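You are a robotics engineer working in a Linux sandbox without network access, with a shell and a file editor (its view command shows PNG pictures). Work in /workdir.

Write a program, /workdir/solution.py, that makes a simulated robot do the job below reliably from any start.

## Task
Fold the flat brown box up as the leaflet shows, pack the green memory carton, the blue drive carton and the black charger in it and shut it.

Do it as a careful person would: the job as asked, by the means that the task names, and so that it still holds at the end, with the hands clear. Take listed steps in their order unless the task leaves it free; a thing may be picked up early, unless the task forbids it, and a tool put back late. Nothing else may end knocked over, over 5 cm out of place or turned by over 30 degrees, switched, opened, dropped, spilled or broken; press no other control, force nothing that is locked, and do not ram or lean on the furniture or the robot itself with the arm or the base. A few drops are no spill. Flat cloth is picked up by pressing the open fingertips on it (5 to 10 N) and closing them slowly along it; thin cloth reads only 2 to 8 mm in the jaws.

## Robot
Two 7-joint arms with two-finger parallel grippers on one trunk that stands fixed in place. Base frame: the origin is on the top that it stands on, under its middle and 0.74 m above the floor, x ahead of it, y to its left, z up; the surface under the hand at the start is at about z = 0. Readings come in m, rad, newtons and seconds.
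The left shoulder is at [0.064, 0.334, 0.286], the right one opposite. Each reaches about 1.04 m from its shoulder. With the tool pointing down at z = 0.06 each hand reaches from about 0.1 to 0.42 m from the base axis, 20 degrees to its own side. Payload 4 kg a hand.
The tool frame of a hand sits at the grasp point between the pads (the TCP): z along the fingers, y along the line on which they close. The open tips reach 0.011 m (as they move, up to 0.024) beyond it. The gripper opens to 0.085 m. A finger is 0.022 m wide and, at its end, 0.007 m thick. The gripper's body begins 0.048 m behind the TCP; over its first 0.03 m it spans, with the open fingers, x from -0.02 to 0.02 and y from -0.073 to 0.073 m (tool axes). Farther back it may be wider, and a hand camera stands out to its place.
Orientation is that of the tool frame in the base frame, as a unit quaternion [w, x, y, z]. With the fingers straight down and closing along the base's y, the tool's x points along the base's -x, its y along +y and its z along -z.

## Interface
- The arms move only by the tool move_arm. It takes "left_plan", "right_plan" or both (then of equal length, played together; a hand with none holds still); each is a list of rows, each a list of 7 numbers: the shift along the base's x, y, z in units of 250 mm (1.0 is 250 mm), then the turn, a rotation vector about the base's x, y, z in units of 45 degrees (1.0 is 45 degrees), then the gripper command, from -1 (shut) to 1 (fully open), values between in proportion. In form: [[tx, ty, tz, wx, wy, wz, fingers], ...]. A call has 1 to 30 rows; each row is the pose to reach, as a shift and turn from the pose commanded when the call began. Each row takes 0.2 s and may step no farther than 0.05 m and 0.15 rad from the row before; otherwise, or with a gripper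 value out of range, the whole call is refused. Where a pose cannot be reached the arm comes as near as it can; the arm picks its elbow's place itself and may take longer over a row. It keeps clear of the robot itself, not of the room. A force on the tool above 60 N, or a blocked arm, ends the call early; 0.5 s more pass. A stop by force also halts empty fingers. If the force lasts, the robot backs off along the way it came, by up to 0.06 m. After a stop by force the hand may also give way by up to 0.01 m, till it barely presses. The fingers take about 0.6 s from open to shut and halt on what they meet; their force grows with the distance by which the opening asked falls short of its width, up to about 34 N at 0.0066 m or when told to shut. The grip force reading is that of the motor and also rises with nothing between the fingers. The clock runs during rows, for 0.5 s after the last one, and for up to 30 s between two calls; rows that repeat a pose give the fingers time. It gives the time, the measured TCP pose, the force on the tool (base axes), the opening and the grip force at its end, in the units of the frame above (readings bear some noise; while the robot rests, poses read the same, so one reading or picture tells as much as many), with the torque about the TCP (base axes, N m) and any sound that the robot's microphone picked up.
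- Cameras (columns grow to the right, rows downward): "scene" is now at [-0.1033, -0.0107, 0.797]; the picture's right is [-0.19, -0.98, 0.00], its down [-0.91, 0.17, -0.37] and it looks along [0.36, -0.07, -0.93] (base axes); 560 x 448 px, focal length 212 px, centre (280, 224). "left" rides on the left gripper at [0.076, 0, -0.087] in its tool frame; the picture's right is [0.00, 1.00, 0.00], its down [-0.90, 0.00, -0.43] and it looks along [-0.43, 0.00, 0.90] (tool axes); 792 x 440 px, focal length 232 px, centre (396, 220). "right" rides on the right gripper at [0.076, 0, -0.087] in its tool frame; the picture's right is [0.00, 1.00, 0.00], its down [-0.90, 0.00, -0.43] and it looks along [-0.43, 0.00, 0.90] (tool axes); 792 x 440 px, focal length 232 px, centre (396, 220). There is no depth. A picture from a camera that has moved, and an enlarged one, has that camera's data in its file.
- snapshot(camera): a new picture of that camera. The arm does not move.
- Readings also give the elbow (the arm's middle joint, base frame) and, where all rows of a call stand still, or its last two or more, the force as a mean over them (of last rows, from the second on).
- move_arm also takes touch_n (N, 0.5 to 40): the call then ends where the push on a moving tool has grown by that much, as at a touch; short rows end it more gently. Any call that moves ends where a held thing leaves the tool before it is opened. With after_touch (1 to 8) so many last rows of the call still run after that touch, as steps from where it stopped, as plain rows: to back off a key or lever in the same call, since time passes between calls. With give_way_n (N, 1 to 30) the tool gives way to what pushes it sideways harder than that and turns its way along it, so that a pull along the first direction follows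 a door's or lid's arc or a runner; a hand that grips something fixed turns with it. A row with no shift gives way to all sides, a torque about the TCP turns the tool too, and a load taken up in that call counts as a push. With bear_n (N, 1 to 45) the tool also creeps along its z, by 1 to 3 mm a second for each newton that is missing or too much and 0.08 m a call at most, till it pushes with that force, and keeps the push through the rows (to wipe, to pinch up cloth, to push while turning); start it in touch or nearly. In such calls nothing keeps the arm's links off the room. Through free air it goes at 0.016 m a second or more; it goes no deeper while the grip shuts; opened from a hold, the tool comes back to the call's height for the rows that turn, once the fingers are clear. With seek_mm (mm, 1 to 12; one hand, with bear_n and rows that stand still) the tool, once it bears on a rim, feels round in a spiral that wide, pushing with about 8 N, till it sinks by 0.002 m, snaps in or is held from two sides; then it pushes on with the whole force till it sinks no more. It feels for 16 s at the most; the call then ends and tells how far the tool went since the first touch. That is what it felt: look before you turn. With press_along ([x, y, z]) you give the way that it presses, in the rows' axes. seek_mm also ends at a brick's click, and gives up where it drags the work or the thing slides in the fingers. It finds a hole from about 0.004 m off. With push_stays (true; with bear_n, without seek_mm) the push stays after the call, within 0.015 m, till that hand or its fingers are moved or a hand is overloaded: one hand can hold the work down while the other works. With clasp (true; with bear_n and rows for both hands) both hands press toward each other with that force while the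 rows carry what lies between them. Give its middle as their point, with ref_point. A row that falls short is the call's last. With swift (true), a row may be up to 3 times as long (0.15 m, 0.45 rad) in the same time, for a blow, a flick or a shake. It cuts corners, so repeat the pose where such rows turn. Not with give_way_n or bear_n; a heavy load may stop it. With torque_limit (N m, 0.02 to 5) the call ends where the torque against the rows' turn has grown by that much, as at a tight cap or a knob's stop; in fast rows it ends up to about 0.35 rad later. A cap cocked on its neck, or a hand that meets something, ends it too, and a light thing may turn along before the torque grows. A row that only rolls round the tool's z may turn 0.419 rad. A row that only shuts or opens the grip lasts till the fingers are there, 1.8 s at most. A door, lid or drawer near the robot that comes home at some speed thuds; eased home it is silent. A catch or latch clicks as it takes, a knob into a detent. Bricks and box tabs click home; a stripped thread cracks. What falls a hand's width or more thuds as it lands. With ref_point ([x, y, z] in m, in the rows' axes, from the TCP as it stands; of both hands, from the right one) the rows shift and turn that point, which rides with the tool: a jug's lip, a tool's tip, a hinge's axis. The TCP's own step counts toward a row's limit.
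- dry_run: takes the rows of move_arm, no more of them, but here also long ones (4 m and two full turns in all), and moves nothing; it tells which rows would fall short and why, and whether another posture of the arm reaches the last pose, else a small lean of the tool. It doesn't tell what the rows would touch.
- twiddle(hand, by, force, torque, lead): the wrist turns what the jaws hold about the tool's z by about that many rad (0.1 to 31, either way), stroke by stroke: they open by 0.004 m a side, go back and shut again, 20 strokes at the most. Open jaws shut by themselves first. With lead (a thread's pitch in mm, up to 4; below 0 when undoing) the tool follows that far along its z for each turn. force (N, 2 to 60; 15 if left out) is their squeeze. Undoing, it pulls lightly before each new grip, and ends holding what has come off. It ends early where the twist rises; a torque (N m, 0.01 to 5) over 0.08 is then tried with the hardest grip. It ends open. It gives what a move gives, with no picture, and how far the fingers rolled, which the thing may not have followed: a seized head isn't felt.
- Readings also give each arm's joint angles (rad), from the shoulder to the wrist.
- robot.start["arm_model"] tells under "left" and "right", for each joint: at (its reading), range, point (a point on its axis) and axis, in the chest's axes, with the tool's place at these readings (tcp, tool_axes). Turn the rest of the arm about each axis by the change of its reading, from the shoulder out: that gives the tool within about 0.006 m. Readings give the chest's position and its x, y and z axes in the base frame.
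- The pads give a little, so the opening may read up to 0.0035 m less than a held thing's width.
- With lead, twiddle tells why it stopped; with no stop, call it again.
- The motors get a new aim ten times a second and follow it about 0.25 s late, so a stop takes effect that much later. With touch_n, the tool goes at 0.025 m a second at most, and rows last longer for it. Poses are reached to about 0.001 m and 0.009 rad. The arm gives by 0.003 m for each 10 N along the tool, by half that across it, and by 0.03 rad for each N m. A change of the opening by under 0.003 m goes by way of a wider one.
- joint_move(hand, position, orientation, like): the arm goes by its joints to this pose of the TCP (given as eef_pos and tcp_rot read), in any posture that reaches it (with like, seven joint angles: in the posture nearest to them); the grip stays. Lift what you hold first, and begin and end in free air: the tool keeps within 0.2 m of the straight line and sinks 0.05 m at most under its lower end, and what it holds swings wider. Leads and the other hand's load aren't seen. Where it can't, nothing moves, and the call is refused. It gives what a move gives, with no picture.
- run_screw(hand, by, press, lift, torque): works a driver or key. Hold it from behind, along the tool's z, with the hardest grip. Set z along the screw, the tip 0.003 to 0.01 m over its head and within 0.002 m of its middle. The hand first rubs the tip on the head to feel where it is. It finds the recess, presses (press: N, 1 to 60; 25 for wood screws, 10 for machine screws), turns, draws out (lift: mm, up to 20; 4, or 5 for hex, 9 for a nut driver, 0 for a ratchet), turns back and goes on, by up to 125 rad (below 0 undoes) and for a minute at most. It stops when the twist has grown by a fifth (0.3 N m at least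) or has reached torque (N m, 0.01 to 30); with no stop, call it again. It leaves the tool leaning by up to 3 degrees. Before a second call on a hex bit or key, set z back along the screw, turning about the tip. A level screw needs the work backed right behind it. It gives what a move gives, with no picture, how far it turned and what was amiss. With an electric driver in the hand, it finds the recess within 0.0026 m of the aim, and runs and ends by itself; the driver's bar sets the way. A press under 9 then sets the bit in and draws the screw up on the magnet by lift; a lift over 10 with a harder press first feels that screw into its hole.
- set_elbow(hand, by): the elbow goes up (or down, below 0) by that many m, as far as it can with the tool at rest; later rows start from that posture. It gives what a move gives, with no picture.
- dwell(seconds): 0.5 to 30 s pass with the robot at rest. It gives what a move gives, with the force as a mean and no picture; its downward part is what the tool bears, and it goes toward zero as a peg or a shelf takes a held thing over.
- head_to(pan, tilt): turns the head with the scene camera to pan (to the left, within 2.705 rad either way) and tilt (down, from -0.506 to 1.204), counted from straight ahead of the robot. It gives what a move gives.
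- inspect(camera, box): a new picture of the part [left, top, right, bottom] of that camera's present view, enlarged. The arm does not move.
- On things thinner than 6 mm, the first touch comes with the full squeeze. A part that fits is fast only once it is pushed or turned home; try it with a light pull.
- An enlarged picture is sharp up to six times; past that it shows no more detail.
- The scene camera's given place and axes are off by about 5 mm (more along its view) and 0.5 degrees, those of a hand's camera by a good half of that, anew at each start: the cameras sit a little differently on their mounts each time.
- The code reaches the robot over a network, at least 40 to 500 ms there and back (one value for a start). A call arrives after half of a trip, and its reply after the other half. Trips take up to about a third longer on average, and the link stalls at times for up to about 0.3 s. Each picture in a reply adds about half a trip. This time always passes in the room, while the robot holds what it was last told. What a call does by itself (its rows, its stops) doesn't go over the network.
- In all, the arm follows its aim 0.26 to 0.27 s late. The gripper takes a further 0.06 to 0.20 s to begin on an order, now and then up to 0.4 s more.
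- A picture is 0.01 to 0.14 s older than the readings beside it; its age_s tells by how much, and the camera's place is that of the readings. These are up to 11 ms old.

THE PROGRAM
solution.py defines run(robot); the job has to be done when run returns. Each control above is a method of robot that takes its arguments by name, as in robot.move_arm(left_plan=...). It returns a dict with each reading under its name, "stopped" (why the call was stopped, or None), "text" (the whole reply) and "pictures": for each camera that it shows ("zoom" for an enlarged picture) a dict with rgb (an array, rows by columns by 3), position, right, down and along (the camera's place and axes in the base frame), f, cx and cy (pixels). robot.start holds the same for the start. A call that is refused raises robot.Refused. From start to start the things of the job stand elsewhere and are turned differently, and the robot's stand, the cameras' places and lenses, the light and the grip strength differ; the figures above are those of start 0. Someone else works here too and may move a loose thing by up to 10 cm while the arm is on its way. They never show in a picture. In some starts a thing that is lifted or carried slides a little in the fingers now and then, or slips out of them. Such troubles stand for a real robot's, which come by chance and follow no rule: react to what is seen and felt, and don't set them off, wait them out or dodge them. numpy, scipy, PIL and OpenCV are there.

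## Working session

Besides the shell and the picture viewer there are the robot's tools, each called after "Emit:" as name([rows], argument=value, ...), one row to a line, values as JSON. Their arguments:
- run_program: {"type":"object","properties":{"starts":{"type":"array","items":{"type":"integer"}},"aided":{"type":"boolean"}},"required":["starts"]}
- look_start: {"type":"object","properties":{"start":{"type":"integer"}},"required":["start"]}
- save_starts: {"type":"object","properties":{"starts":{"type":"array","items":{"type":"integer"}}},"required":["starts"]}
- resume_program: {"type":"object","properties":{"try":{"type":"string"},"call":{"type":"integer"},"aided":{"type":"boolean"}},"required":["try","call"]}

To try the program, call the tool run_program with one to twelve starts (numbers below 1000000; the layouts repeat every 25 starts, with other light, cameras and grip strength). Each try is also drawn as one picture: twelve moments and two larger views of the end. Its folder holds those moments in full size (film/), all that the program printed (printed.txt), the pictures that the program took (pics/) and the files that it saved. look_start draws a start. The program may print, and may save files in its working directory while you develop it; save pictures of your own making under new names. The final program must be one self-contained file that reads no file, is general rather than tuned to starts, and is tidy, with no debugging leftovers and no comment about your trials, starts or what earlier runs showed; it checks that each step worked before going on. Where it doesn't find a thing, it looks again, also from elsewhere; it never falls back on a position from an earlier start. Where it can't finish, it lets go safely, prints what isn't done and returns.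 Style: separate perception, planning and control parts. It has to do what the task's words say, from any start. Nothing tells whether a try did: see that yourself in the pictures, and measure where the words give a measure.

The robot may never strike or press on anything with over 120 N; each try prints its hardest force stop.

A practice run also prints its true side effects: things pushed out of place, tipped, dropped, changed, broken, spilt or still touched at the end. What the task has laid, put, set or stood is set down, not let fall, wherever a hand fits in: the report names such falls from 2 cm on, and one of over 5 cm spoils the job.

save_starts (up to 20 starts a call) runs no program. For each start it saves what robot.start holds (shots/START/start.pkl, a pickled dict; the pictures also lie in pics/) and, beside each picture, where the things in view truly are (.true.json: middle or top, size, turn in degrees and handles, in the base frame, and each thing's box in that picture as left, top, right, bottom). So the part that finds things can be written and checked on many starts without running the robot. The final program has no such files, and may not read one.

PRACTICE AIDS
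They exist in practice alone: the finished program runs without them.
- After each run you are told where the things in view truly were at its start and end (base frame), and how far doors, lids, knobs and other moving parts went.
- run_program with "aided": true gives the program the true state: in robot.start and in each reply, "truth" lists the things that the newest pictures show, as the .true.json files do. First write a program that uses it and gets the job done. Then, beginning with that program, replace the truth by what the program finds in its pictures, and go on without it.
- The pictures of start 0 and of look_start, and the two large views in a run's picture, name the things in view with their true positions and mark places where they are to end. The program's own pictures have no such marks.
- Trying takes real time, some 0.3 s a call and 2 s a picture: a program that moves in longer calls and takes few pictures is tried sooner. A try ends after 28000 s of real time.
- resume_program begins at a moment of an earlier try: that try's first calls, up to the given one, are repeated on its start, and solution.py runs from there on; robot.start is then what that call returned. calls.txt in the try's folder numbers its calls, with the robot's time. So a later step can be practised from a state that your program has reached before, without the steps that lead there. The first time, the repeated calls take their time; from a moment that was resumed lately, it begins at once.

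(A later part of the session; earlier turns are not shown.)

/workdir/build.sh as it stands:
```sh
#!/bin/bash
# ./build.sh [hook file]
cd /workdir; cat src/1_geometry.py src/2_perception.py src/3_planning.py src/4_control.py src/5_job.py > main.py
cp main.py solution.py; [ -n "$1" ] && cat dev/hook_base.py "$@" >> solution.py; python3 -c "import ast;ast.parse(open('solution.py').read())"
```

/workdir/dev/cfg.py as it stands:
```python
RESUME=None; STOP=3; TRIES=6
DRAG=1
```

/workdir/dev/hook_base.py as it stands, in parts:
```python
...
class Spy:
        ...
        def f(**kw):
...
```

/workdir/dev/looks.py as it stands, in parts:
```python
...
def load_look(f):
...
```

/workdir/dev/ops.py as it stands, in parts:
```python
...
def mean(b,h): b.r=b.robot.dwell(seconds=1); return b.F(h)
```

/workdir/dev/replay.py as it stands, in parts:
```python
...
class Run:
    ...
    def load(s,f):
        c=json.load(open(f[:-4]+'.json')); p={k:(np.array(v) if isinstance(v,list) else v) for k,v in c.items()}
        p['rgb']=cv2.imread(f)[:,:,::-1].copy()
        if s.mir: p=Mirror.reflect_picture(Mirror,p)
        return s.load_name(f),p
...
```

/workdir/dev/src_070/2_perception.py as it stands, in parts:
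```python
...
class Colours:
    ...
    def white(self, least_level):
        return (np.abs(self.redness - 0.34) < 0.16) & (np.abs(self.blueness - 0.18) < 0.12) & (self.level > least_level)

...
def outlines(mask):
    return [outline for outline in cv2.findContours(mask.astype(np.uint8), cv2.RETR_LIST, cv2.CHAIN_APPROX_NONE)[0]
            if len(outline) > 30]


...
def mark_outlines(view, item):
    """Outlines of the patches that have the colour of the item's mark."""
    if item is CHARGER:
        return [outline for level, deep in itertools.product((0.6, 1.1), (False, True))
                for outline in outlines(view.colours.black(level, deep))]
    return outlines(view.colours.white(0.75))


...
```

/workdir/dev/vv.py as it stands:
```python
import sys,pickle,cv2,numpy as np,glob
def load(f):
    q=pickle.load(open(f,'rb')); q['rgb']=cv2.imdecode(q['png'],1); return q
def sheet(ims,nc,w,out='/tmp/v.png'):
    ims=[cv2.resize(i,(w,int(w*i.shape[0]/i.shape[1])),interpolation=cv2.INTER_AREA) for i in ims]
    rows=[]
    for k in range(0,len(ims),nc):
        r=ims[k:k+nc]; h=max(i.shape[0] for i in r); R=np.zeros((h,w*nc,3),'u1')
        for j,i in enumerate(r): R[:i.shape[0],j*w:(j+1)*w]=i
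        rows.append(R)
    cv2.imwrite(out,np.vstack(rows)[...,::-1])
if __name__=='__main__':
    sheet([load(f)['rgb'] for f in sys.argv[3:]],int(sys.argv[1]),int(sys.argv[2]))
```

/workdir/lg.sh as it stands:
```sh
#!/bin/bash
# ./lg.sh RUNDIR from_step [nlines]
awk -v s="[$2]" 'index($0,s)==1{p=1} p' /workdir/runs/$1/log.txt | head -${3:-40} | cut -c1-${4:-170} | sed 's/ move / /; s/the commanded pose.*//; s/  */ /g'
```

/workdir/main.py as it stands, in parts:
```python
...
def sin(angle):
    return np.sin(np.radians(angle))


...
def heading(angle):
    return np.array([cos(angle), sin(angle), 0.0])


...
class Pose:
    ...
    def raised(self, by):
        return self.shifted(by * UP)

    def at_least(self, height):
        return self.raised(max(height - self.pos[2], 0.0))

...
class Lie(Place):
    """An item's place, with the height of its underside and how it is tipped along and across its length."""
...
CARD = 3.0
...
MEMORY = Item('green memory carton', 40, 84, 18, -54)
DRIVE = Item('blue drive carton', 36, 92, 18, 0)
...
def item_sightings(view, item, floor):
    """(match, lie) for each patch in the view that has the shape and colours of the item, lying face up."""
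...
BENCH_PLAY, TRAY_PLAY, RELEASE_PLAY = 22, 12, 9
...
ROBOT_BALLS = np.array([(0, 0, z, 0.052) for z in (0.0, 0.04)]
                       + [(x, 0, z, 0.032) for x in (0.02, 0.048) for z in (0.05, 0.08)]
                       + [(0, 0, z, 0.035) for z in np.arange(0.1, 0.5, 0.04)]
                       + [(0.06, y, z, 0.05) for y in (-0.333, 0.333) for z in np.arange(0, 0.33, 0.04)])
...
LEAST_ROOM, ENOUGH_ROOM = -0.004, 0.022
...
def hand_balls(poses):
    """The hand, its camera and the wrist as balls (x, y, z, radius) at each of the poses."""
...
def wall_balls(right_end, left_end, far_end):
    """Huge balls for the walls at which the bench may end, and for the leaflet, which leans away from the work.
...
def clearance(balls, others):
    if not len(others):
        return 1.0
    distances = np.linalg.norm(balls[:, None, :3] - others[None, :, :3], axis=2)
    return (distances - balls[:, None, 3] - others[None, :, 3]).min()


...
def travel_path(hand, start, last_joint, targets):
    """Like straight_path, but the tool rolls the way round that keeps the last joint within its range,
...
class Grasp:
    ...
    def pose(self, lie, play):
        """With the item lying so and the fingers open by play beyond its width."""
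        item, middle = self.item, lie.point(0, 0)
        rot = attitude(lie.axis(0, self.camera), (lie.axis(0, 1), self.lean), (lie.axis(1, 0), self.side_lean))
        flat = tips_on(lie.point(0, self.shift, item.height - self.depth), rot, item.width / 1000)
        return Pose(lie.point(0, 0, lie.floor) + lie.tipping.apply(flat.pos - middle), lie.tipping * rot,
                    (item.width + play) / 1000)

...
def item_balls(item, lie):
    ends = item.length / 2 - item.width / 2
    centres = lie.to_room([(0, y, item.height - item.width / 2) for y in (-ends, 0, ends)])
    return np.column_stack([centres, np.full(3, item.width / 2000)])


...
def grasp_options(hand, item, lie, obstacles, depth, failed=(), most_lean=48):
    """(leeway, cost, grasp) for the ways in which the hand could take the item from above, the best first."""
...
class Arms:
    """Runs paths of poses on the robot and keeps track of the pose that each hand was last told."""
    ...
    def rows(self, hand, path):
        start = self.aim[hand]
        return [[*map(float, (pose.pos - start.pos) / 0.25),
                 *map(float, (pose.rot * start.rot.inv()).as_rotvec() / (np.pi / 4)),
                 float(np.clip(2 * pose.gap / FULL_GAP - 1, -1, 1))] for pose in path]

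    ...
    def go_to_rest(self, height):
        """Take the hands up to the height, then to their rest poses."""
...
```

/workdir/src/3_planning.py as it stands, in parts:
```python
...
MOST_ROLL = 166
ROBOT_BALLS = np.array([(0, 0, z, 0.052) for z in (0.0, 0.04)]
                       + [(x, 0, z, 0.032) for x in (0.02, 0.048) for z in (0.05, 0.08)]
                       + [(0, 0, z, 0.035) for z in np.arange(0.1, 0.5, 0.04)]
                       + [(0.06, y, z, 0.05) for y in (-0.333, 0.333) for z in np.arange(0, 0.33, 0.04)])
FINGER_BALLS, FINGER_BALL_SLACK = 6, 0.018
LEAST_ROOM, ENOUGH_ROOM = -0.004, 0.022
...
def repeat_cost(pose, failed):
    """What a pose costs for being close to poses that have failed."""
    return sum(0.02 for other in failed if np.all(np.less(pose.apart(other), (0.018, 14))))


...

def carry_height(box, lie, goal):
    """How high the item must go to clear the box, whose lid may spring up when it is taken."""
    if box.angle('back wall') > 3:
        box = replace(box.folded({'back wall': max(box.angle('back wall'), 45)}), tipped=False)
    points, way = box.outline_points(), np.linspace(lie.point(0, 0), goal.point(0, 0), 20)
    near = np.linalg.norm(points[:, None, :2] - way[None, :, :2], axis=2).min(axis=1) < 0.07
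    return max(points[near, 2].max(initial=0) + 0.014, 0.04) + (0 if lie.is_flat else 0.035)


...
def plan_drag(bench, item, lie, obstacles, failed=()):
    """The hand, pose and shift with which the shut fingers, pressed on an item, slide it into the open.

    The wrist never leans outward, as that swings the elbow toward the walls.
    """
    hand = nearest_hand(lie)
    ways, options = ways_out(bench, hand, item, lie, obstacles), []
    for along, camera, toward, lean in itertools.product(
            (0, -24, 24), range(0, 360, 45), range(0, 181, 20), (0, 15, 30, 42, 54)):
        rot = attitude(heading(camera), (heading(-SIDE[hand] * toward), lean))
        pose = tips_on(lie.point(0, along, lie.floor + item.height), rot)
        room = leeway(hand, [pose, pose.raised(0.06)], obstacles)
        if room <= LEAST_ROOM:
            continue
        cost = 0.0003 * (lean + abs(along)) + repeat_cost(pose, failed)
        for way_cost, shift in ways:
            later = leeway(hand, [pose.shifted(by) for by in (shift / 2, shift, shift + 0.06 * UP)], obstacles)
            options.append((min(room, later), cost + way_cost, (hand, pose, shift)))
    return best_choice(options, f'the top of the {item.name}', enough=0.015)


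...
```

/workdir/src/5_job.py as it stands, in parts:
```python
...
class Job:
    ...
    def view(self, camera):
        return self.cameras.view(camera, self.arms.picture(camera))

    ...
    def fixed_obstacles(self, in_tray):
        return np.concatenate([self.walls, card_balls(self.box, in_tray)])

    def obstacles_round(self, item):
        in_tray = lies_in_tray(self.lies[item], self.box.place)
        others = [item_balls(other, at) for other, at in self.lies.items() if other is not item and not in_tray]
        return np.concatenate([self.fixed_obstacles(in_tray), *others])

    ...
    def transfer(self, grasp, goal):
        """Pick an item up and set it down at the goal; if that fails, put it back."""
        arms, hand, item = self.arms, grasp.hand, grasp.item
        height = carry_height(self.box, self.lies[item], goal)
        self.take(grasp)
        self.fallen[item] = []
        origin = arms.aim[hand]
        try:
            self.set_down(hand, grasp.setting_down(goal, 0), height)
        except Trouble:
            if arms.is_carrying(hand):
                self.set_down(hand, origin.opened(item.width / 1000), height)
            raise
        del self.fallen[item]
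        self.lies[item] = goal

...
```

Emit:
run_program(starts=[121], aided=true)

```text
start 121: the program ran to its end; ended at 10 s after 57 calls; force stops 0; side effects: none; picture: runs/074_start121/film.png
truly, at the start (base frame, m): flat brown box middle [0.226, -0.075, 0.002], turned 86.0 degrees; green memory carton middle [0.286, -0.289, 0.009], turned 174.0 degrees; flat brown box inside top [0.224, -0.075, 0.003], turned 86.0 degrees; blue drive carton middle [0.186, -0.314, 0.009], turned 177.0 degrees; black charger middle [0.243, 0.182, 0.012], turned -90.0 degrees; flat brown box right front ear middle [0.326, 0.042, 0.002], turned to -0.0 degrees (shut 90.0, open 0.0); flat brown box inner wall middle [0.366, -0.085, 0.002], turned to 0.0 degrees (shut 90.0, open 0.0); flat brown box wall top middle [0.341, -0.083, 0.002], turned to -0.0 degrees (shut 90.0, open 0.0); flat brown box front wall middle [0.315, -0.081, 0.002], turned to -0.0 degrees (shut 90.0, open 0.0); flat brown box right side middle [0.235, 0.049, 0.002], turned to 0.0 degrees (shut 90.0, open 0.0); flat brown box left front ear middle [0.309, -0.205, 0.002], turned to -0.0 degrees (shut 90.0, open 0.0); flat brown box right back ear middle [0.146, 0.055, 0.002], turned to 0.0 degrees (shut 90.0, open 0.0); flat brown box back wall middle [0.137, -0.069, 0.002], turned to -0.0 degrees (shut 90.0, open 0.0); flat brown box left side middle [0.217, -0.199, 0.002], turned to 0.0 degrees (shut 90.0, open 0.0); flat brown box left back ear middle [0.129, -0.192, 0.002], turned to 0.0 degrees (shut 90.0, open 0.0); flat brown box right lid wing middle [0.058, 0.051, 0.002], turned to 0.0 degrees (shut 90.0, open 0.0)
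truly, at the end (base frame, m): flat brown box middle [0.226, -0.075, 0.002], turned 86.0 degrees; green memory carton middle [0.286, -0.289, 0.009], turned 174.0 degrees; flat brown box inside top [0.224, -0.075, 0.003], turned 86.0 degrees; blue drive carton middle [0.186, -0.314, 0.009], turned 177.0 degrees; black charger middle [0.243, 0.182, 0.012], turned -90.0 degrees; flat brown box left front ear middle [0.309, -0.205, 0.002], turned to -0.0 degrees (shut 90.0, open 0.0); flat brown box left side middle [0.217, -0.199, 0.002], turned to 0.0 degrees (shut 90.0, open 0.0); flat brown box inner wall middle [0.366, -0.085, 0.002], turned to 0.0 degrees (shut 90.0, open 0.0); flat brown box wall top middle [0.341, -0.083, 0.002], turned to -0.0 degrees (shut 90.0, open 0.0); flat brown box front wall middle [0.315, -0.081, 0.002], turned to -0.0 degrees (shut 90.0, open 0.0); flat brown box right front ear middle [0.326, 0.042, 0.002], turned to -0.0 degrees (shut 90.0, open 0.0); flat brown box left back ear middle [0.129, -0.192, 0.002], turned to 0.0 degrees (shut 90.0, open 0.0); flat brown box right side middle [0.235, 0.049, 0.002], turned to 0.0 degrees (shut 90.0, open 0.0); flat brown box back wall middle [0.137, -0.069, 0.002], turned to -0.0 degrees (shut 90.0, open 0.0); flat brown box right back ear middle [0.146, 0.055, 0.002], turned to 0.0 degrees (shut 90.0, open 0.0); flat brown box left lid wing middle [0.042, -0.176, 0.002], turned to 0.0 degrees (shut 90.0, open 0.0)
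truly, parts that move: flat brown box right front ear turns from 90 (shut) to 0 (open) degrees: -0 at the start, -0 to -0 on the way, -0 at the end; flat brown box inner wall turns from 90 (shut) to 0 (open) degrees: 0 at the start, 0 to 0 on the way, 0 at the end; flat brown box wall top turns from 90 (shut) to 0 (open) degrees: -0 at the start, -0 to -0 on the way, -0 at the end; flat brown box front wall turns from 90 (shut) to 0 (open) degrees: -0 at the start, -0 to -0 on the way, -0 at the end; flat brown box right side turns from 90 (shut) to 0 (open) degrees: 0 at the start, 0 to 0 on the way, 0 at the end; flat brown box left front ear turns from 90 (shut) to 0 (open) degrees: -0 at the start, -0 to -0 on the way, -0 at the end; flat brown box right back ear turns from 90 (shut) to 0 (open) degrees: 0 at the start, 0 to 0 on the way, 0 at the end; flat brown box back wall turns from 90 (shut) to 0 (open) degrees: -0 at the start, -0 to -0 on the way, -0 at the end
every row is in reach
right hand would fall short: row 2, 3, 4 (row 2: the arm would meet the robot's body; short by 0.006 m and 0.0 rad; no clear posture reaches the last pose from here)
cam 0 toward 0 lean 42: 100/46[21] 90/36[21] 85/31[21] 80/26[21] 75/21[21] 70/16[21] 65/11[242] 60/6[165]
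cam 90 toward 0 lean 42: 100/44[21] 90/34[21] 85/29[21] 80/24[21] 75/19[21] 70/14[21] 65/9[21] 60/4[162]
cam 180 toward 0 lean 42: 100/46[21] 90/36[21] 85/31[21] 80/26[21] 75/21[21] 70/16[21] 65/11[165] 60/6[165]
cam 0 toward 0 lean 54: 100/47[21] 90/37[21] 85/32[21] 80/27[21] 75/22[21] 70/17[21] 65/12[21] 60/7[246]
cam 0 toward 60 lean 42: 100/44[21] 90/34[21] 85/29[21] 80/24[21] 75/19[21] 70/14[21] 65/9[21] 60/4[245]
cam 90 toward 60 lean 42: 100/45[21] 90/35[21] 85/30[21] 80/25[21] 75/20[21] 70/15[21] 65/10[21] 60/5[245]
cam -90 toward 90 lean 54: 100/-21[21] 90/-20[21] 85/-21[21] 80/-22[21] 75/-22[21] 70/-22[21] 65/-21[21] 60/-20[239]
```

```bash
cd /workdir; cat > dev/exp_dry.py <<'E'

open('/workdir/dev/cfg.py').read()
def run(robot):
    import pickle
    a=Arms(robot); a.go_to_rest(0.0); rng=np.random.default_rng(0); walls=wall_balls(-0.8,0.6,0.4); col=ROBOT_BALLS[np.abs(ROBOT_BALLS[:,1])>0.1]; out=[]
    for _ in range(260):
        x,y,_=np.array([0.06,-0.333,0])+rng.uniform(0.065,0.12)*heading(rng.uniform(-30,140)); lie=Lie(x,y,rng.uniform(0,180))
        if clearance(item_balls(DRIVE,lie),col)<-0.006: continue
        room,c,g=grasp_options('right',DRIVE,lie,walls,14)[0]
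        if room<=LEAST_ROOM: continue
        wide=g.pose(lie,36).raised(0.06); p=g.pose(lie,BENCH_PLAY)
        path=travel_path('right',a.aim['right'],a.reading['right_joint angles'][6],[wide.at_least(0.1),wide]); path=path[:-2][::len(path)//24+1]+path[-2:]+[p.raised(0.026),p]
        try: t=robot.dry_run(right_plan=a.rows('right',path))['text']
        except robot.Refused as e: t='refused %s'%e
        out.append((x,y,lie.yaw,room,clearance(hand_balls([p,p.raised(0.06)]),col),clearance(hand_balls([p,wide]),col),g.lean*g.camera,g.side_lean,t))
    pickle.dump(out,open('dry.pkl','wb'))
E
./build.sh dev/exp_dry.py
```

```text
(no output)
```

Emit:
run_program(starts=[121], aided=true)

```text
start 121: the program ran to its end; ended at 77 s after 190 calls; force stops 0; side effects: none; picture: runs/075_start121/film.png
truly, at the start (base frame, m): flat brown box middle [0.226, -0.075, 0.002], turned 86.0 degrees; green memory carton middle [0.286, -0.289, 0.009], turned 174.0 degrees; flat brown box inside top [0.224, -0.075, 0.003], turned 86.0 degrees; blue drive carton middle [0.186, -0.314, 0.009], turned 177.0 degrees; black charger middle [0.243, 0.182, 0.012], turned -90.0 degrees; flat brown box right front ear middle [0.326, 0.042, 0.002], turned to -0.0 degrees (shut 90.0, open 0.0); flat brown box inner wall middle [0.366, -0.085, 0.002], turned to 0.0 degrees (shut 90.0, open 0.0); flat brown box wall top middle [0.341, -0.083, 0.002], turned to -0.0 degrees (shut 90.0, open 0.0); flat brown box front wall middle [0.315, -0.081, 0.002], turned to -0.0 degrees (shut 90.0, open 0.0); flat brown box right side middle [0.235, 0.049, 0.002], turned to 0.0 degrees (shut 90.0, open 0.0); flat brown box left front ear middle [0.309, -0.205, 0.002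], turned to -0.0 degrees (shut 90.0, open 0.0); flat brown box right back ear middle [0.146, 0.055, 0.002], turned to 0.0 degrees (shut 90.0, open 0.0); flat brown box back wall middle [0.137, -0.069, 0.002], turned to -0.0 degrees (shut 90.0, open 0.0); flat brown box left side middle [0.217, -0.199, 0.002], turned to 0.0 degrees (shut 90.0, open 0.0); flat brown box left back ear middle [0.129, -0.192, 0.002], turned to 0.0 degrees (shut 90.0, open 0.0); flat brown box right lid wing middle [0.058, 0.051, 0.002], turned to 0.0 degrees (shut 90.0, open 0.0)
truly, at the end (base frame, m): flat brown box middle [0.226, -0.075, 0.002], turned 86.0 degrees; green memory carton middle [0.286, -0.289, 0.009], turned 174.0 degrees; flat brown box inside top [0.224, -0.075, 0.003], turned 86.0 degrees; blue drive carton middle [0.186, -0.314, 0.009], turned 177.0 degrees; black charger middle [0.243, 0.182, 0.012], turned -90.0 degrees; flat brown box left front ear middle [0.309, -0.205, 0.002], turned to -0.0 degrees (shut 90.0, open 0.0); flat brown box left side middle [0.217, -0.199, 0.002], turned to 0.0 degrees (shut 90.0, open 0.0); flat brown box inner wall middle [0.366, -0.085, 0.002], turned to 0.0 degrees (shut 90.0, open 0.0); flat brown box wall top middle [0.341, -0.083, 0.002], turned to -0.0 degrees (shut 90.0, open 0.0); flat brown box front wall middle [0.315, -0.081, 0.002], turned to -0.0 degrees (shut 90.0, open 0.0); flat brown box right front ear middle [0.326, 0.042, 0.002], turned to -0.0 degrees (shut 90.0, open 0.0); flat brown box left back ear middle [0.129, -0.192, 0.002], turned to 0.0 degrees (shut 90.0, open 0.0); flat brown box right side middle [0.235, 0.049, 0.002], turned to 0.0 degrees (shut 90.0, open 0.0); flat brown box back wall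 middle [0.137, -0.069, 0.002], turned to -0.0 degrees (shut 90.0, open 0.0); flat brown box right back ear middle [0.146, 0.055, 0.002], turned to 0.0 degrees (shut 90.0, open 0.0); flat brown box left lid wing middle [0.042, -0.176, 0.002], turned to 0.0 degrees (shut 90.0, open 0.0)
truly, parts that move: flat brown box right front ear turns from 90 (shut) to 0 (open) degrees: -0 at the start, -0 to -0 on the way, -0 at the end; flat brown box inner wall turns from 90 (shut) to 0 (open) degrees: 0 at the start, 0 to 0 on the way, 0 at the end; flat brown box wall top turns from 90 (shut) to 0 (open) degrees: -0 at the start, -0 to -0 on the way, -0 at the end; flat brown box front wall turns from 90 (shut) to 0 (open) degrees: -0 at the start, -0 to -0 on the way, -0 at the end; flat brown box right side turns from 90 (shut) to 0 (open) degrees: 0 at the start, 0 to 0 on the way, 0 at the end; flat brown box left front ear turns from 90 (shut) to 0 (open) degrees: -0 at the start, -0 to -0 on the way, -0 at the end; flat brown box right back ear turns from 90 (shut) to 0 (open) degrees: 0 at the start, 0 to 0 on the way, 0 at the end; flat brown box back wall turns from 90 (shut) to 0 (open) degrees: -0 at the start, -0 to -0 on the way, -0 at the end
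```

```bash
cd /workdir; python3 -c "
import pickle
R=sorted(pickle.load(open('runs/075_start121/dry.pkl','rb')),key=lambda r:r[4]); print(len(R))
for r in R:
    if 'every row' not in r[-1]: print('%.3f %.3f %.0f room %.0f col %.0f wide %.0f lean %d side %d'%(r[0],r[1],r[2],1000*r[3],1000*r[4],1000*r[5],r[6],r[7]),r[-1][29:130])
print('ok',[(round(1000*r[4]),round(1000*r[5])) for r in R if 'every row' in r[-1]][:70])
"
```

```text
189
0.055 -0.266 111 room -3 col -3 wide -7 lean -36 side 0 row 14 (row 14: joint 4 at its end (1 is at the shoulder); short by 0.018 m and 4.974 rad; another po
0.008 -0.279 144 room -1 col -1 wide -6 lean -40 side 0 row 14 (row 14: joint 4 at its end (1 is at the shoulder); short by 0.019 m and 4.328 rad; another po
0.054 -0.253 102 room 1 col 1 wide -4 lean -40 side 0 row 15 (row 15: the arm would meet the robot's body; short by 0.018 m and 5.306 rad; another posture 
-0.005 -0.276 166 room 0 col 2 wide -2 lean -36 side 0 row 14, 15, 16, 17, 18, 19, 20, 21, 22 (row 14: joint 4 at its end (1 is at the shoulder); short by 0
0.031 -0.250 113 room 4 col 4 wide -1 lean -40 side 0 row 14 (row 14: joint 4 at its end (1 is at the shoulder); short by 0.019 m and 4.992 rad; another po
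0.031 -0.246 109 room 5 col 5 wide -1 lean -40 side 0 row 14 (row 14: joint 4 at its end (1 is at the shoulder); short by 0.021 m and 5.149 rad; another po
0.011 -0.264 135 room 4 col 6 wide 1 lean -40 side 0 row 14 (row 14: joint 4 at its end (1 is at the shoulder); short by 0.02 m and 4.433 rad; another pos
-0.006 -0.269 140 room 6 col 8 wide 2 lean -40 side 0 row 14 (row 14: joint 4 at its end (1 is at the shoulder); short by 0.017 m and 4.59 rad; another pos
0.026 -0.251 3 room 3 col 13 wide 13 lean -28 side -8 row 14, 15, 16, 17, 18, 19, 20, 21, 22, 23 (row 14: joint 4 at its end (1 is at the shoulder); short 
-0.022 -0.256 172 room 4 col 31 wide 27 lean -28 side 8 row 14, 15, 16, 17, 18, 19, 20, 21, 22, 23 (row 14: joint 4 at its end (1 is at the shoulder); short 
-0.021 -0.250 3 room 4 col 32 wide 32 lean -28 side 0 row 14, 15, 16, 17, 18, 19, 20, 21, 22, 23, 24 (row 14: joint 4 at its end (1 is at the shoulder); sh
-0.004 -0.233 173 room 7 col 43 wide 41 lean -24 side 8 row 14, 15, 16, 17, 18, 19, 20, 21, 22, 23 (row 14: joint 4 at its end (1 is at the shoulder); short 
ok [(-3, -7), (-2, -6), (-2, -5), (0, -4), (5, 3), (5, 2), (6, 1), (6, 3), (7, 3), (8, 5), (8, 5), (8, 3), (9, 5), (9, 3), (9, 6), (10, 6), (10, 6), (10, 5), (11, 7), (11, 8), (13, 8), (13, 11), (14, 8), (14, 7), (14, 8), (15, 9), (15, 10), (15, 10), (16, 10), (16, 13), (16, 15), (17, 11), (17, 15), (18, 13), (18, 14), (18, 14), (18, 15), (18, 17), (18, 13), (19, 13), (19, 13), (19, 13), (19, 16), (19, 19), (20, 15), (20, 17), (20, 14), (20, 17), (20, 18), (20, 15), (20, 18), (21, 16), (21, 18), (21, 16), (21, 16), (21, 16), (21, 19), (21, 16), (21, 21), (22, 17), (22, 22), (22, 17), (23, 17), (23, 18), (23, 20), (23, 18), (23, 21), (24, 19), (24, 20), (24, 19)]
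```

```bash
cd /workdir; grep -n -B2 -A3 "row 13" runs/073_start123/log.txt | cut -c1-220; grep -l "blocked" runs/*/printed.txt; grep -l "refused" runs/*/printed.txt; grep -l "did not get to" runs/*/printed.txt; cat dev/hook_base.py | cut -c1-220
```

```text
84-122 move locate:1698 r[260,-39,210] F[0,1,0] g0.0   | [0.21, -0.06] 79.0 
85-124 move locate:1700 r[361,-271,210] F[0,-1,0] g0.0   | [0.21, -0.06] 79.0 
86:125 move take:1777 r[67,-224,111] F[0,0,0] g71.4 stopped in row 13 (right hand): the arm was blocked (arm near the robo  | [0.21, -0.06] 79.0 
87-126 move let_go:1729 r[66,-224,111] F[0,0,0] g85.2   | [0.21, -0.06] 79.0 
88-127 move let_go:1730 r[46,-208,156] F[0,0,1] g85.2   | [0.21, -0.06] 79.0 
89-128 move let_go:1735 r[360,-271,208] F[0,0,1] g0.1   | [0.21, -0.06] 79.0 
runs/009_start3/printed.txt
runs/050_start1/printed.txt
runs/063_start117/printed.txt
runs/066_start107/printed.txt
runs/066_start124/printed.txt
runs/073_start123/printed.txt
runs/051_start1/printed.txt
runs/055_start7/printed.txt
runs/058_start0/printed.txt
runs/058_start3/printed.txt
runs/058_start7/printed.txt
runs/062_start102/printed.txt
runs/066_start103/printed.txt
runs/068_start212/printed.txt
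runs/073_start121/printed.txt


# ---------------- dev hooks
import pickle, os, time, sys
np.set_printoptions(precision=3,suppress=True,linewidth=200)
class Watchdog(BaseException): pass
class Spy:
    def __init__(s,robot):
        s._r=robot; s.t0=time.time(); s.start=robot.start; s.Refused=robot.Refused; s.n=0; s.T={}; s.k=0; s.old={}; s.step=''
        s.note(robot.start)
    def note(s,r):
        if 'left_eef_pos' in r: s.last=r
        for t in r.get('truth',[]) or []: s.T[t['name'].replace('flat brown box ','')]=t
    def __getattr__(s,name):
        def f(**kw):
            s.n+=1
            if s.n>1800 or s.last['time_s']>2100 or time.time()-s.t0>2700: raise Watchdog()
            r=getattr(s._r,name)(**kw); s.note(r)
            if 'left_eef_pos' in r:
                fr=sys._getframe(1); names=[]
                while fr:
                    if isinstance(fr.f_locals.get('self'),Job): names.append('%s:%d'%(fr.f_code.co_name,fr.f_lineno))
                    fr=fr.f_back
                hs=[h for h in HANDS if h+'_plan' in kw] or HANDS; t=s.T.get('flat brown box',{})
                open('log.txt','a').write('%d %s %s '%(s.n,name[:4],names[0] if names else '')+' '.join('%s%s F%s g%.1f'%(h[0],np.round(1000*np.array(r[h+'_eef_pos'])).astype(int).tolist(),np.round(r[h+'_ft_force']).asty
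                s.old.update({n:v['now'] for n,v in s.T.items() if 'now' in v and abs(v['now']-s.old.get(n,0))>1.5})
            if name in('snapshot','inspect'):
                p=list(r['pictures'].values())[0]; q={k:v for k,v in p.items() if k!='rgb'}
                q['png']=cv2.imencode('.png',p['rgb'])[1]; q['camera']=kw['camera']; q['truth']=dict(s.T); q['step']=s.step; q['call']=s.n
                q['hands']={h:(s.last[h+'_eef_pos'],s.last[h+'_tcp_rot'],s.last[h+'_finger_gap']) for h in HANDS}
                os.makedirs('v',exist_ok=True); pickle.dump(q,open('v/%04d.pkl'%s.n,'wb'))
            return r
        return f
    def tab(s,r,hs):
        if s.step[:4]!='roll' or 'wall top' not in s.T: return ''
        fw,wt,iw=[s.T[k]['now'] for k in FRONT]
        return ' <%.1f %.1f %.1f tab %.1f,%.1f> ff%.0f'%(fw,wt,iw,-66.4-45.3*cos(fw)-7.1*cos(fw+wt)-46.2*cos(fw+wt+iw),1.5+45.3*sin(fw)+7.1*sin(fw+wt)+46.2*sin(fw+wt+iw),max(r[h+'_finger_force'] for h in hs))
    def tag(s,state,free):
        pickle.dump((state,free,dict(s.T)),open('v/%04d.look'%s.n,'wb'))
```

```bash
cd /workdir; ./lg.sh 073_start112 2 130 150 | sed 's/stopped in row \([0-9]*\).*|/STOP\1 |/' | sed -n '10,75p'
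```

```text
34 look:1643 r[360,-272,211] F[0,0,1] g0.1 | [0.213, 0.012] 103.0 
 #37 look (212,12,103.0) err -0.7,-0.3,-0.0
38 make_room:1814 r[-36,-278,54] F[0,0,-1] g0.1 | [0.213, 0.012] 103.0 
39 make_room:1814 r[-37,-276,40] F[1,1,2] g0.1 STOP7 | [0.213, 0.012] 103.0 
40 make_room:1814 r[-36,-276,40] F[2,1,5] g0.1 | [0.213, 0.012] 103.0 
41 make_room:1814 r[8,-200,22] F[-1,-3,5] g0.1 | [0.213, 0.012] 103.0 
42 make_room:1814 r[10,-199,80] F[0,0,0] g0.1 | [0.213, 0.012] 103.0 
43 let_go:1735 r[359,-268,209] F[0,0,0] g0.1 | [0.213, 0.012] 103.0 
 #46 look (212,12,103.0) err -0.8,-0.1,-0.0
47 make_room:1814 r[-12,-280,54] F[0,0,1] g0.1 | [0.213, 0.012] 103.0 
48 make_room:1814 r[-10,-278,38] F[1,0,0] g0.1 STOP8 | [0.213, 0.012] 103.0 
49 make_room:1814 r[-10,-277,38] F[-1,1,6] g0.1 | [0.213, 0.012] 103.0 
50 make_room:1814 r[13,-236,38] F[-2,-2,7] g0.1 | [0.213, 0.012] 103.0 
51 make_room:1814 r[15,-235,95] F[0,0,-1] g0.1 | [0.213, 0.012] 103.0 
52 let_go:1735 r[362,-270,212] F[0,0,-1] g0.1 | [0.213, 0.012] 103.0 
 #55 look (212,12,103.0) err -0.7,-0.2,-0.0
56 take:1777 r[-4,-250,91] F[0,1,1] g72.1 | [0.213, 0.012] 103.0 
58 take:1782 r[-3,-252,60] F[0,0,0] g57.7 | [0.213, 0.012] 103.0 
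59 take:1783 r[-3,-251,34] F[0,0,0] g57.7 | [0.213, 0.012] 103.0 
60 take:1785 r[-3,-251,34] F[0,-1,-1] g36.4 | [0.213, 0.012] 103.0 
61 set_down:1795 r[268,-26,73] F[0,1,0] g35.5 | [0.225, 0.062] 107.0 
62 set_down:1795 r[277,-22,73] F[0,0,-1] g35.5 | [0.225, 0.062] 107.0 
63 set_down:1799 r[277,-22,56] F[0,0,-1] g35.5 STOP5 | [0.225, 0.062] 107.0 
64 set_down:1795 r[7,-242,72] F[0,0,0] g35.5 | [0.207, -0.013] 100.0 
65 set_down:1795 r[-4,-249,73] F[0,4,0] g35.2 | [0.207, -0.013] 100.0 
66 set_down:1799 r[-5,-249,72] F[-1,1,0] g35.2 STOP2 | [0.207, -0.013] 100.0 
67 let_go:1729 r[-5,-249,72] F[0,1,1] g51.4 | [0.207, -0.013] 100.0 
68 let_go:1730 r[-23,-235,116] F[1,1,0] g51.4 | [0.207, -0.013] 100.0 
69 let_go:1735 r[359,-270,210] F[0,1,0] g0.1 | [0.207, -0.013] 100.0 
70 join let_go:1735 l[360,271,206] F[0,0,-1] g0.2 r[359,-270,210] F[0,0,-1] g0.1 | [0.207, -0.013] 100.0 
 #73 look (207,-13,100.3) err -0.4,-0.1,0.3
74 take:1777 r[-14,-246,97] F[-1,0,0] g72.5 | [0.207, -0.013] 100.0 
76 take:1782 r[-10,-248,62] F[0,0,0] g58.3 | [0.207, -0.013] 100.0 
77 take:1783 r[-11,-248,35] F[0,0,0] g58.3 | [0.207, -0.013] 100.0 
78 take:1785 r[-11,-248,35] F[0,1,0] g36.4 | [0.207, -0.013] 100.0 
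79 set_down:1795 r[252,-56,72] F[-1,0,-1] g36.3 | [0.207, -0.013] 100.0 
80 set_down:1795 r[270,-49,71] F[0,0,0] g36.3 | [0.207, -0.013] 100.0 
81 set_down:1799 r[270,-50,40] F[0,0,0] g36.3 STOP9 | [0.207, -0.013] 100.0 
82 set_down:1802 r[271,-49,40] F[0,0,0] g44.7 | [0.207, -0.013] 100.0 
83 set_down:1803 r[269,-50,102] F[1,0,0] g44.7 | [0.207, -0.013] 100.0 
84 look:1643 r[362,-271,210] F[1,0,0] g0.0 | [0.207, -0.013] 100.0 
 #87 look (207,-13,100.3) err -0.4,-0.1,0.3
88 take:1777 r[259,-48,89] F[0,0,0] g72.2 | [0.207, -0.013] 100.0 
90 take:1782 r[263,-50,76] F[-1,0,0] g48.2 | [0.207, -0.013] 100.0 
91 take:1783 r[262,-50,31] F[0,0,0] g48.2 | [0.207, -0.013] 100.0 
92 take:1785 r[262,-50,31] F[2,0,0] g35.0 | [0.207, -0.013] 100.0 
93 set_down:1795 r[300,-446,68] F[0,0,0] g35.0 | [0.207, -0.013] 100.0 
94 set_down:1799 r[300,-445,28] F[1,0,1] g35.0 STOP10 | [0.207, -0.013] 100.0 
95 set_down:1802 r[300,-445,28] F[0,-1,0] g44.9 | [0.207, -0.013] 100.0 
96 set_down:1803 r[300,-444,88] F[0,0,1] g44.9 | [0.207, -0.013] 100.0 
97 look:1643 r[359,-270,210] F[0,0,0] g0.0 | [0.207, -0.013] 100.0 
 #100 look (207,-13,100.3) err -0.4,-0.3,0.3
101 take:1777 l[318,246,87] F[1,1,0] g77.8 | [0.207, -0.013] 100.0 
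103 take:1782 l[322,244,58] F[0,-1,0] g64.0 | [0.207, -0.013] 100.0 
104 take:1783 l[322,244,25] F[1,0,0] g64.0 | [0.207, -0.013] 100.0 
105 take:1785 l[322,244,26] F[-1,0,0] g42.0 | [0.207, -0.013] 100.0 
106 set_down:1795 l[258,-50,68] F[0,1,-1] g42.0 | [0.207, -0.013] 100.0 
107 set_down:1799 l[260,-50,29] F[0,-1,0] g42.0 STOP10 | [0.207, -0.013] 100.0 
108 set_down:1802 l[260,-49,29] F[0,1,0] g50.9 | [0.207, -0.013] 100.0 
109 set_down:1803 l[259,-49,90] F[0,0,1] g50.9 | [0.207, -0.013] 100.0 
110 look:1643 l[360,269,210] F[1,1,0] g0.0 | [0.207, -0.013] 100.0 
 #113 look (207,-13,100.3) err -0.3,-0.4,0.3
114 take:1777 r[263,-50,89] F[0,0,0] g78.0 | [0.207, -0.013] 100.0 
116 take:1782 r[265,-51,75] F[-1,0,0] g53.9 | [0.207, -0.013] 100.0 
117 take:1783 r[265,-50,30] F[1,0,0] g53.9 | [0.207, -0.013] 100.0 
118 take:1785 r[265,-50,30] F[0,-1,-1] g42.4 | [0.207, -0.014] 100.0 
```

```bash
cd /workdir; ./build.sh; timeout 250 python3 dev/mc.py 0 1 2 > /tmp/mc_before.txt; python3 - <<'E'
p='src/3_planning.py'; s=open(p).read()
s=s.replace('''ROBOT_BALLS = np.array([(0, 0, z, 0.052) for z in (0.0, 0.04)]
                       + [(x, 0, z, 0.032) for x in (0.02, 0.048) for z in (0.05, 0.08)]
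                       + [(0, 0, z, 0.035) for z in np.arange(0.1, 0.5, 0.04)]
                       + [(0.06, y, z, 0.05) for y in (-0.333, 0.333) for z in np.arange(0, 0.33, 0.04)])
''','''TRUNK_BALLS = np.array([(0, 0, z, 0.052) for z in (0.0, 0.04)]
                       + [(x, 0, z, 0.032) for x in (0.02, 0.048) for z in (0.05, 0.08)]
                       + [(0, 0, z, 0.035) for z in np.arange(0.1, 0.5, 0.04)])
COLUMN_BALLS = np.array([(0.06, y, z, 0.05) for y in (-0.333, 0.333) for z in np.arange(0, 0.33, 0.04)])
ROBOT_BALLS = np.concatenate([TRUNK_BALLS, COLUMN_BALLS])
COLUMN_MARGIN = 0.008
''')
s=s.replace('''def carry_height(box, lie, goal):
    """How high the item must go to clear the box, whose lid may spring up when it is taken."""
''','''def carry_height(box, grasp, lie, goal):
    """How high the item must go to clear the box, whose lid may spring up when it is taken.

    In a hand that leans, the item's end dips while the hand turns; that has to clear the bench too.
    """
''')
s=s.replace('''    return max(points[near, 2].max(initial=0) + 0.014, 0.04) + (0 if lie.is_flat else 0.035)
''','''    dip = (grasp.item.length / 2 + abs(grasp.shift)) * abs(sin(grasp.lean)) / 1000
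    return max(points[near, 2].max(initial=0) + 0.014, dip + 0.022, 0.04) + (0 if lie.is_flat else 0.035)
''')
s=s.replace("(0, -24, 24), range(0, 360, 45), range(0, 181, 20)","(0, -16, 16, -32, 32), range(0, 360, 45), range(0, 181, 20)")
s=s.replace("cost = 0.0003 * (lean + abs(along)) + repeat_cost(pose, failed)","cost = 0.0003 * lean + 0.0001 * abs(along) + repeat_cost(pose, failed)")
open(p,'w').write(s)
p='src/5_job.py'; s=open(p).read()
s=s.replace("carry_height(self.box, self.lies[item], goal)","carry_height(self.box, grasp, self.lies[item], goal)")
s=s.replace("return np.concatenate([self.fixed_obstacles(in_tray), *others])","return np.concatenate([self.fixed_obstacles(in_tray), COLUMN_BALLS + (0, 0, 0, COLUMN_MARGIN), *others])")
open(p,'w').write(s)
p='src/2_perception.py'; s=open(p).read()
s=s.replace("    return outlines(view.colours.white(0.75))\n","    return [outline for level in (0.75, 1.1) for outline in outlines(view.colours.white(level))]\n")
open(p,'w').write(s)
E
./build.sh; timeout 250 python3 dev/mc.py 0 1 2 > /tmp/mc_after.txt; diff /tmp/mc_before.txt /tmp/mc_after.txt; grep -c FAIL /tmp/mc_after.txt
```

```text
1c1
< 0 0  blu:r0>32,-38 gre:r-12>19,11 gre:r0>34,-45 bla:l40>19,11 bla:r0>34,-53 r4/0 r0/0 r-12/-0
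---
> 0 0  blu:r0>32,-38 gre:r-12>19,11 gre:r0>34,-45 bla:l32>19,11 bla:r0>34,-53 r4/0 r0/0 r-12/-0
6c6
< 5 0  blu:r-20>30,-38 gre:r40>22,4 gre:r0>30,-45 bla:l-20>22,4 bla:r0>34,-53 r0/0 r-4/-0 r0/0
---
> 5 0  blu:r-20>30,-38 gre:r44>22,4 gre:r0>30,-45 bla:l-20>22,4 bla:r0>34,-53 r0/0 r-4/-0 r0/0
8c8
< 7 0  gre:r-28>30,-38 blu:r40>31,-45 bla:l-32>26,2 bla:r0>30,-52 r-4/-0 r0/0 r0/0
---
> 7 0  gre:r-28>30,-38 blu:r44>31,-45 bla:l-32>26,2 bla:r0>30,-52 r-4/-0 r0/0 r0/0
24c24
< 23 0  gre:r-4>30,-38 blu:r40>30,-45 bla:l-28>25,-7 bla:r0>33,-52 r-4/-0 r4/0 r0/0
---
> 23 0  gre:r-4>30,-38 blu:r44>30,-45 bla:l-28>25,-7 bla:r0>33,-52 r-4/-0 r4/0 r0/0
26c26
< end 91.54679441452026
---
> end 82.47268223762512
0
```

```bash
cd /workdir; cat > dev/whitetest.py <<'E'
import sys; sys.path.insert(0,'/workdir/dev')
from looks import *
import main
from multiprocessing import Pool
def one(f):
    try: V,P,b,free,tb,T,st=load_look(f)
    except Exception: return []
    out=[]
    for it in (MEMORY,DRIVE):
        if it.name not in T: continue
        c=np.array(T[it.name]['centre'])*(1,-1 if st['mir'] else 1,1); floor=CARD if c[2]>0.0105 else 0
        for v in V:
            r=[]
            for lev in (0.75,1.1):
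                main.mark_outlines=lambda v,i:outlines(v.colours.white(lev))
                s=item_sightings(v,it,floor); r.append(max(((m,1000*np.hypot(l.x-c[0],l.y-c[1])) for m,l in s),default=None))
            out.append((f[14:],it.name[:4],v.camera,*r))
    return out
if __name__=='__main__':
    fs=sorted(glob.glob('/workdir/runs/06[579]*/v/*.look'))[::2]
    with Pool(2) as p: R=sum(p.map(one,fs),[])
    print(len(fs),len(R),'old found',sum(r[3] is not None for r in R))
    new=[r for r in R if r[4] and not r[3]]; print('only new',len(new),[(r[0],r[1],r[2],round(r[4][0],2),round(r[4][1])) for r in new if r[4][1]>5])
    win=[r for r in R if r[3] and r[4] and r[4][0]>r[3][0]]; print('new wins',len(win),'err old %.2f new %.2f'%(np.mean([min(r[3][1],10) for r in win]),np.mean([min(r[4][1],10) for r in win])),[(r[0],r[1],r[2],round(r[3][1]),round(r[4][1])) for r in win if r[4][1]>r[3][1]+2])
E
time timeout 560 python3 dev/whitetest.py
```

```text
341 2046 old found 1126
only new 1 []
new wins 21 err old 2.22 new 2.24 []
real	1m17.330s
user	2m23.953s
sys	0m1.340s
```

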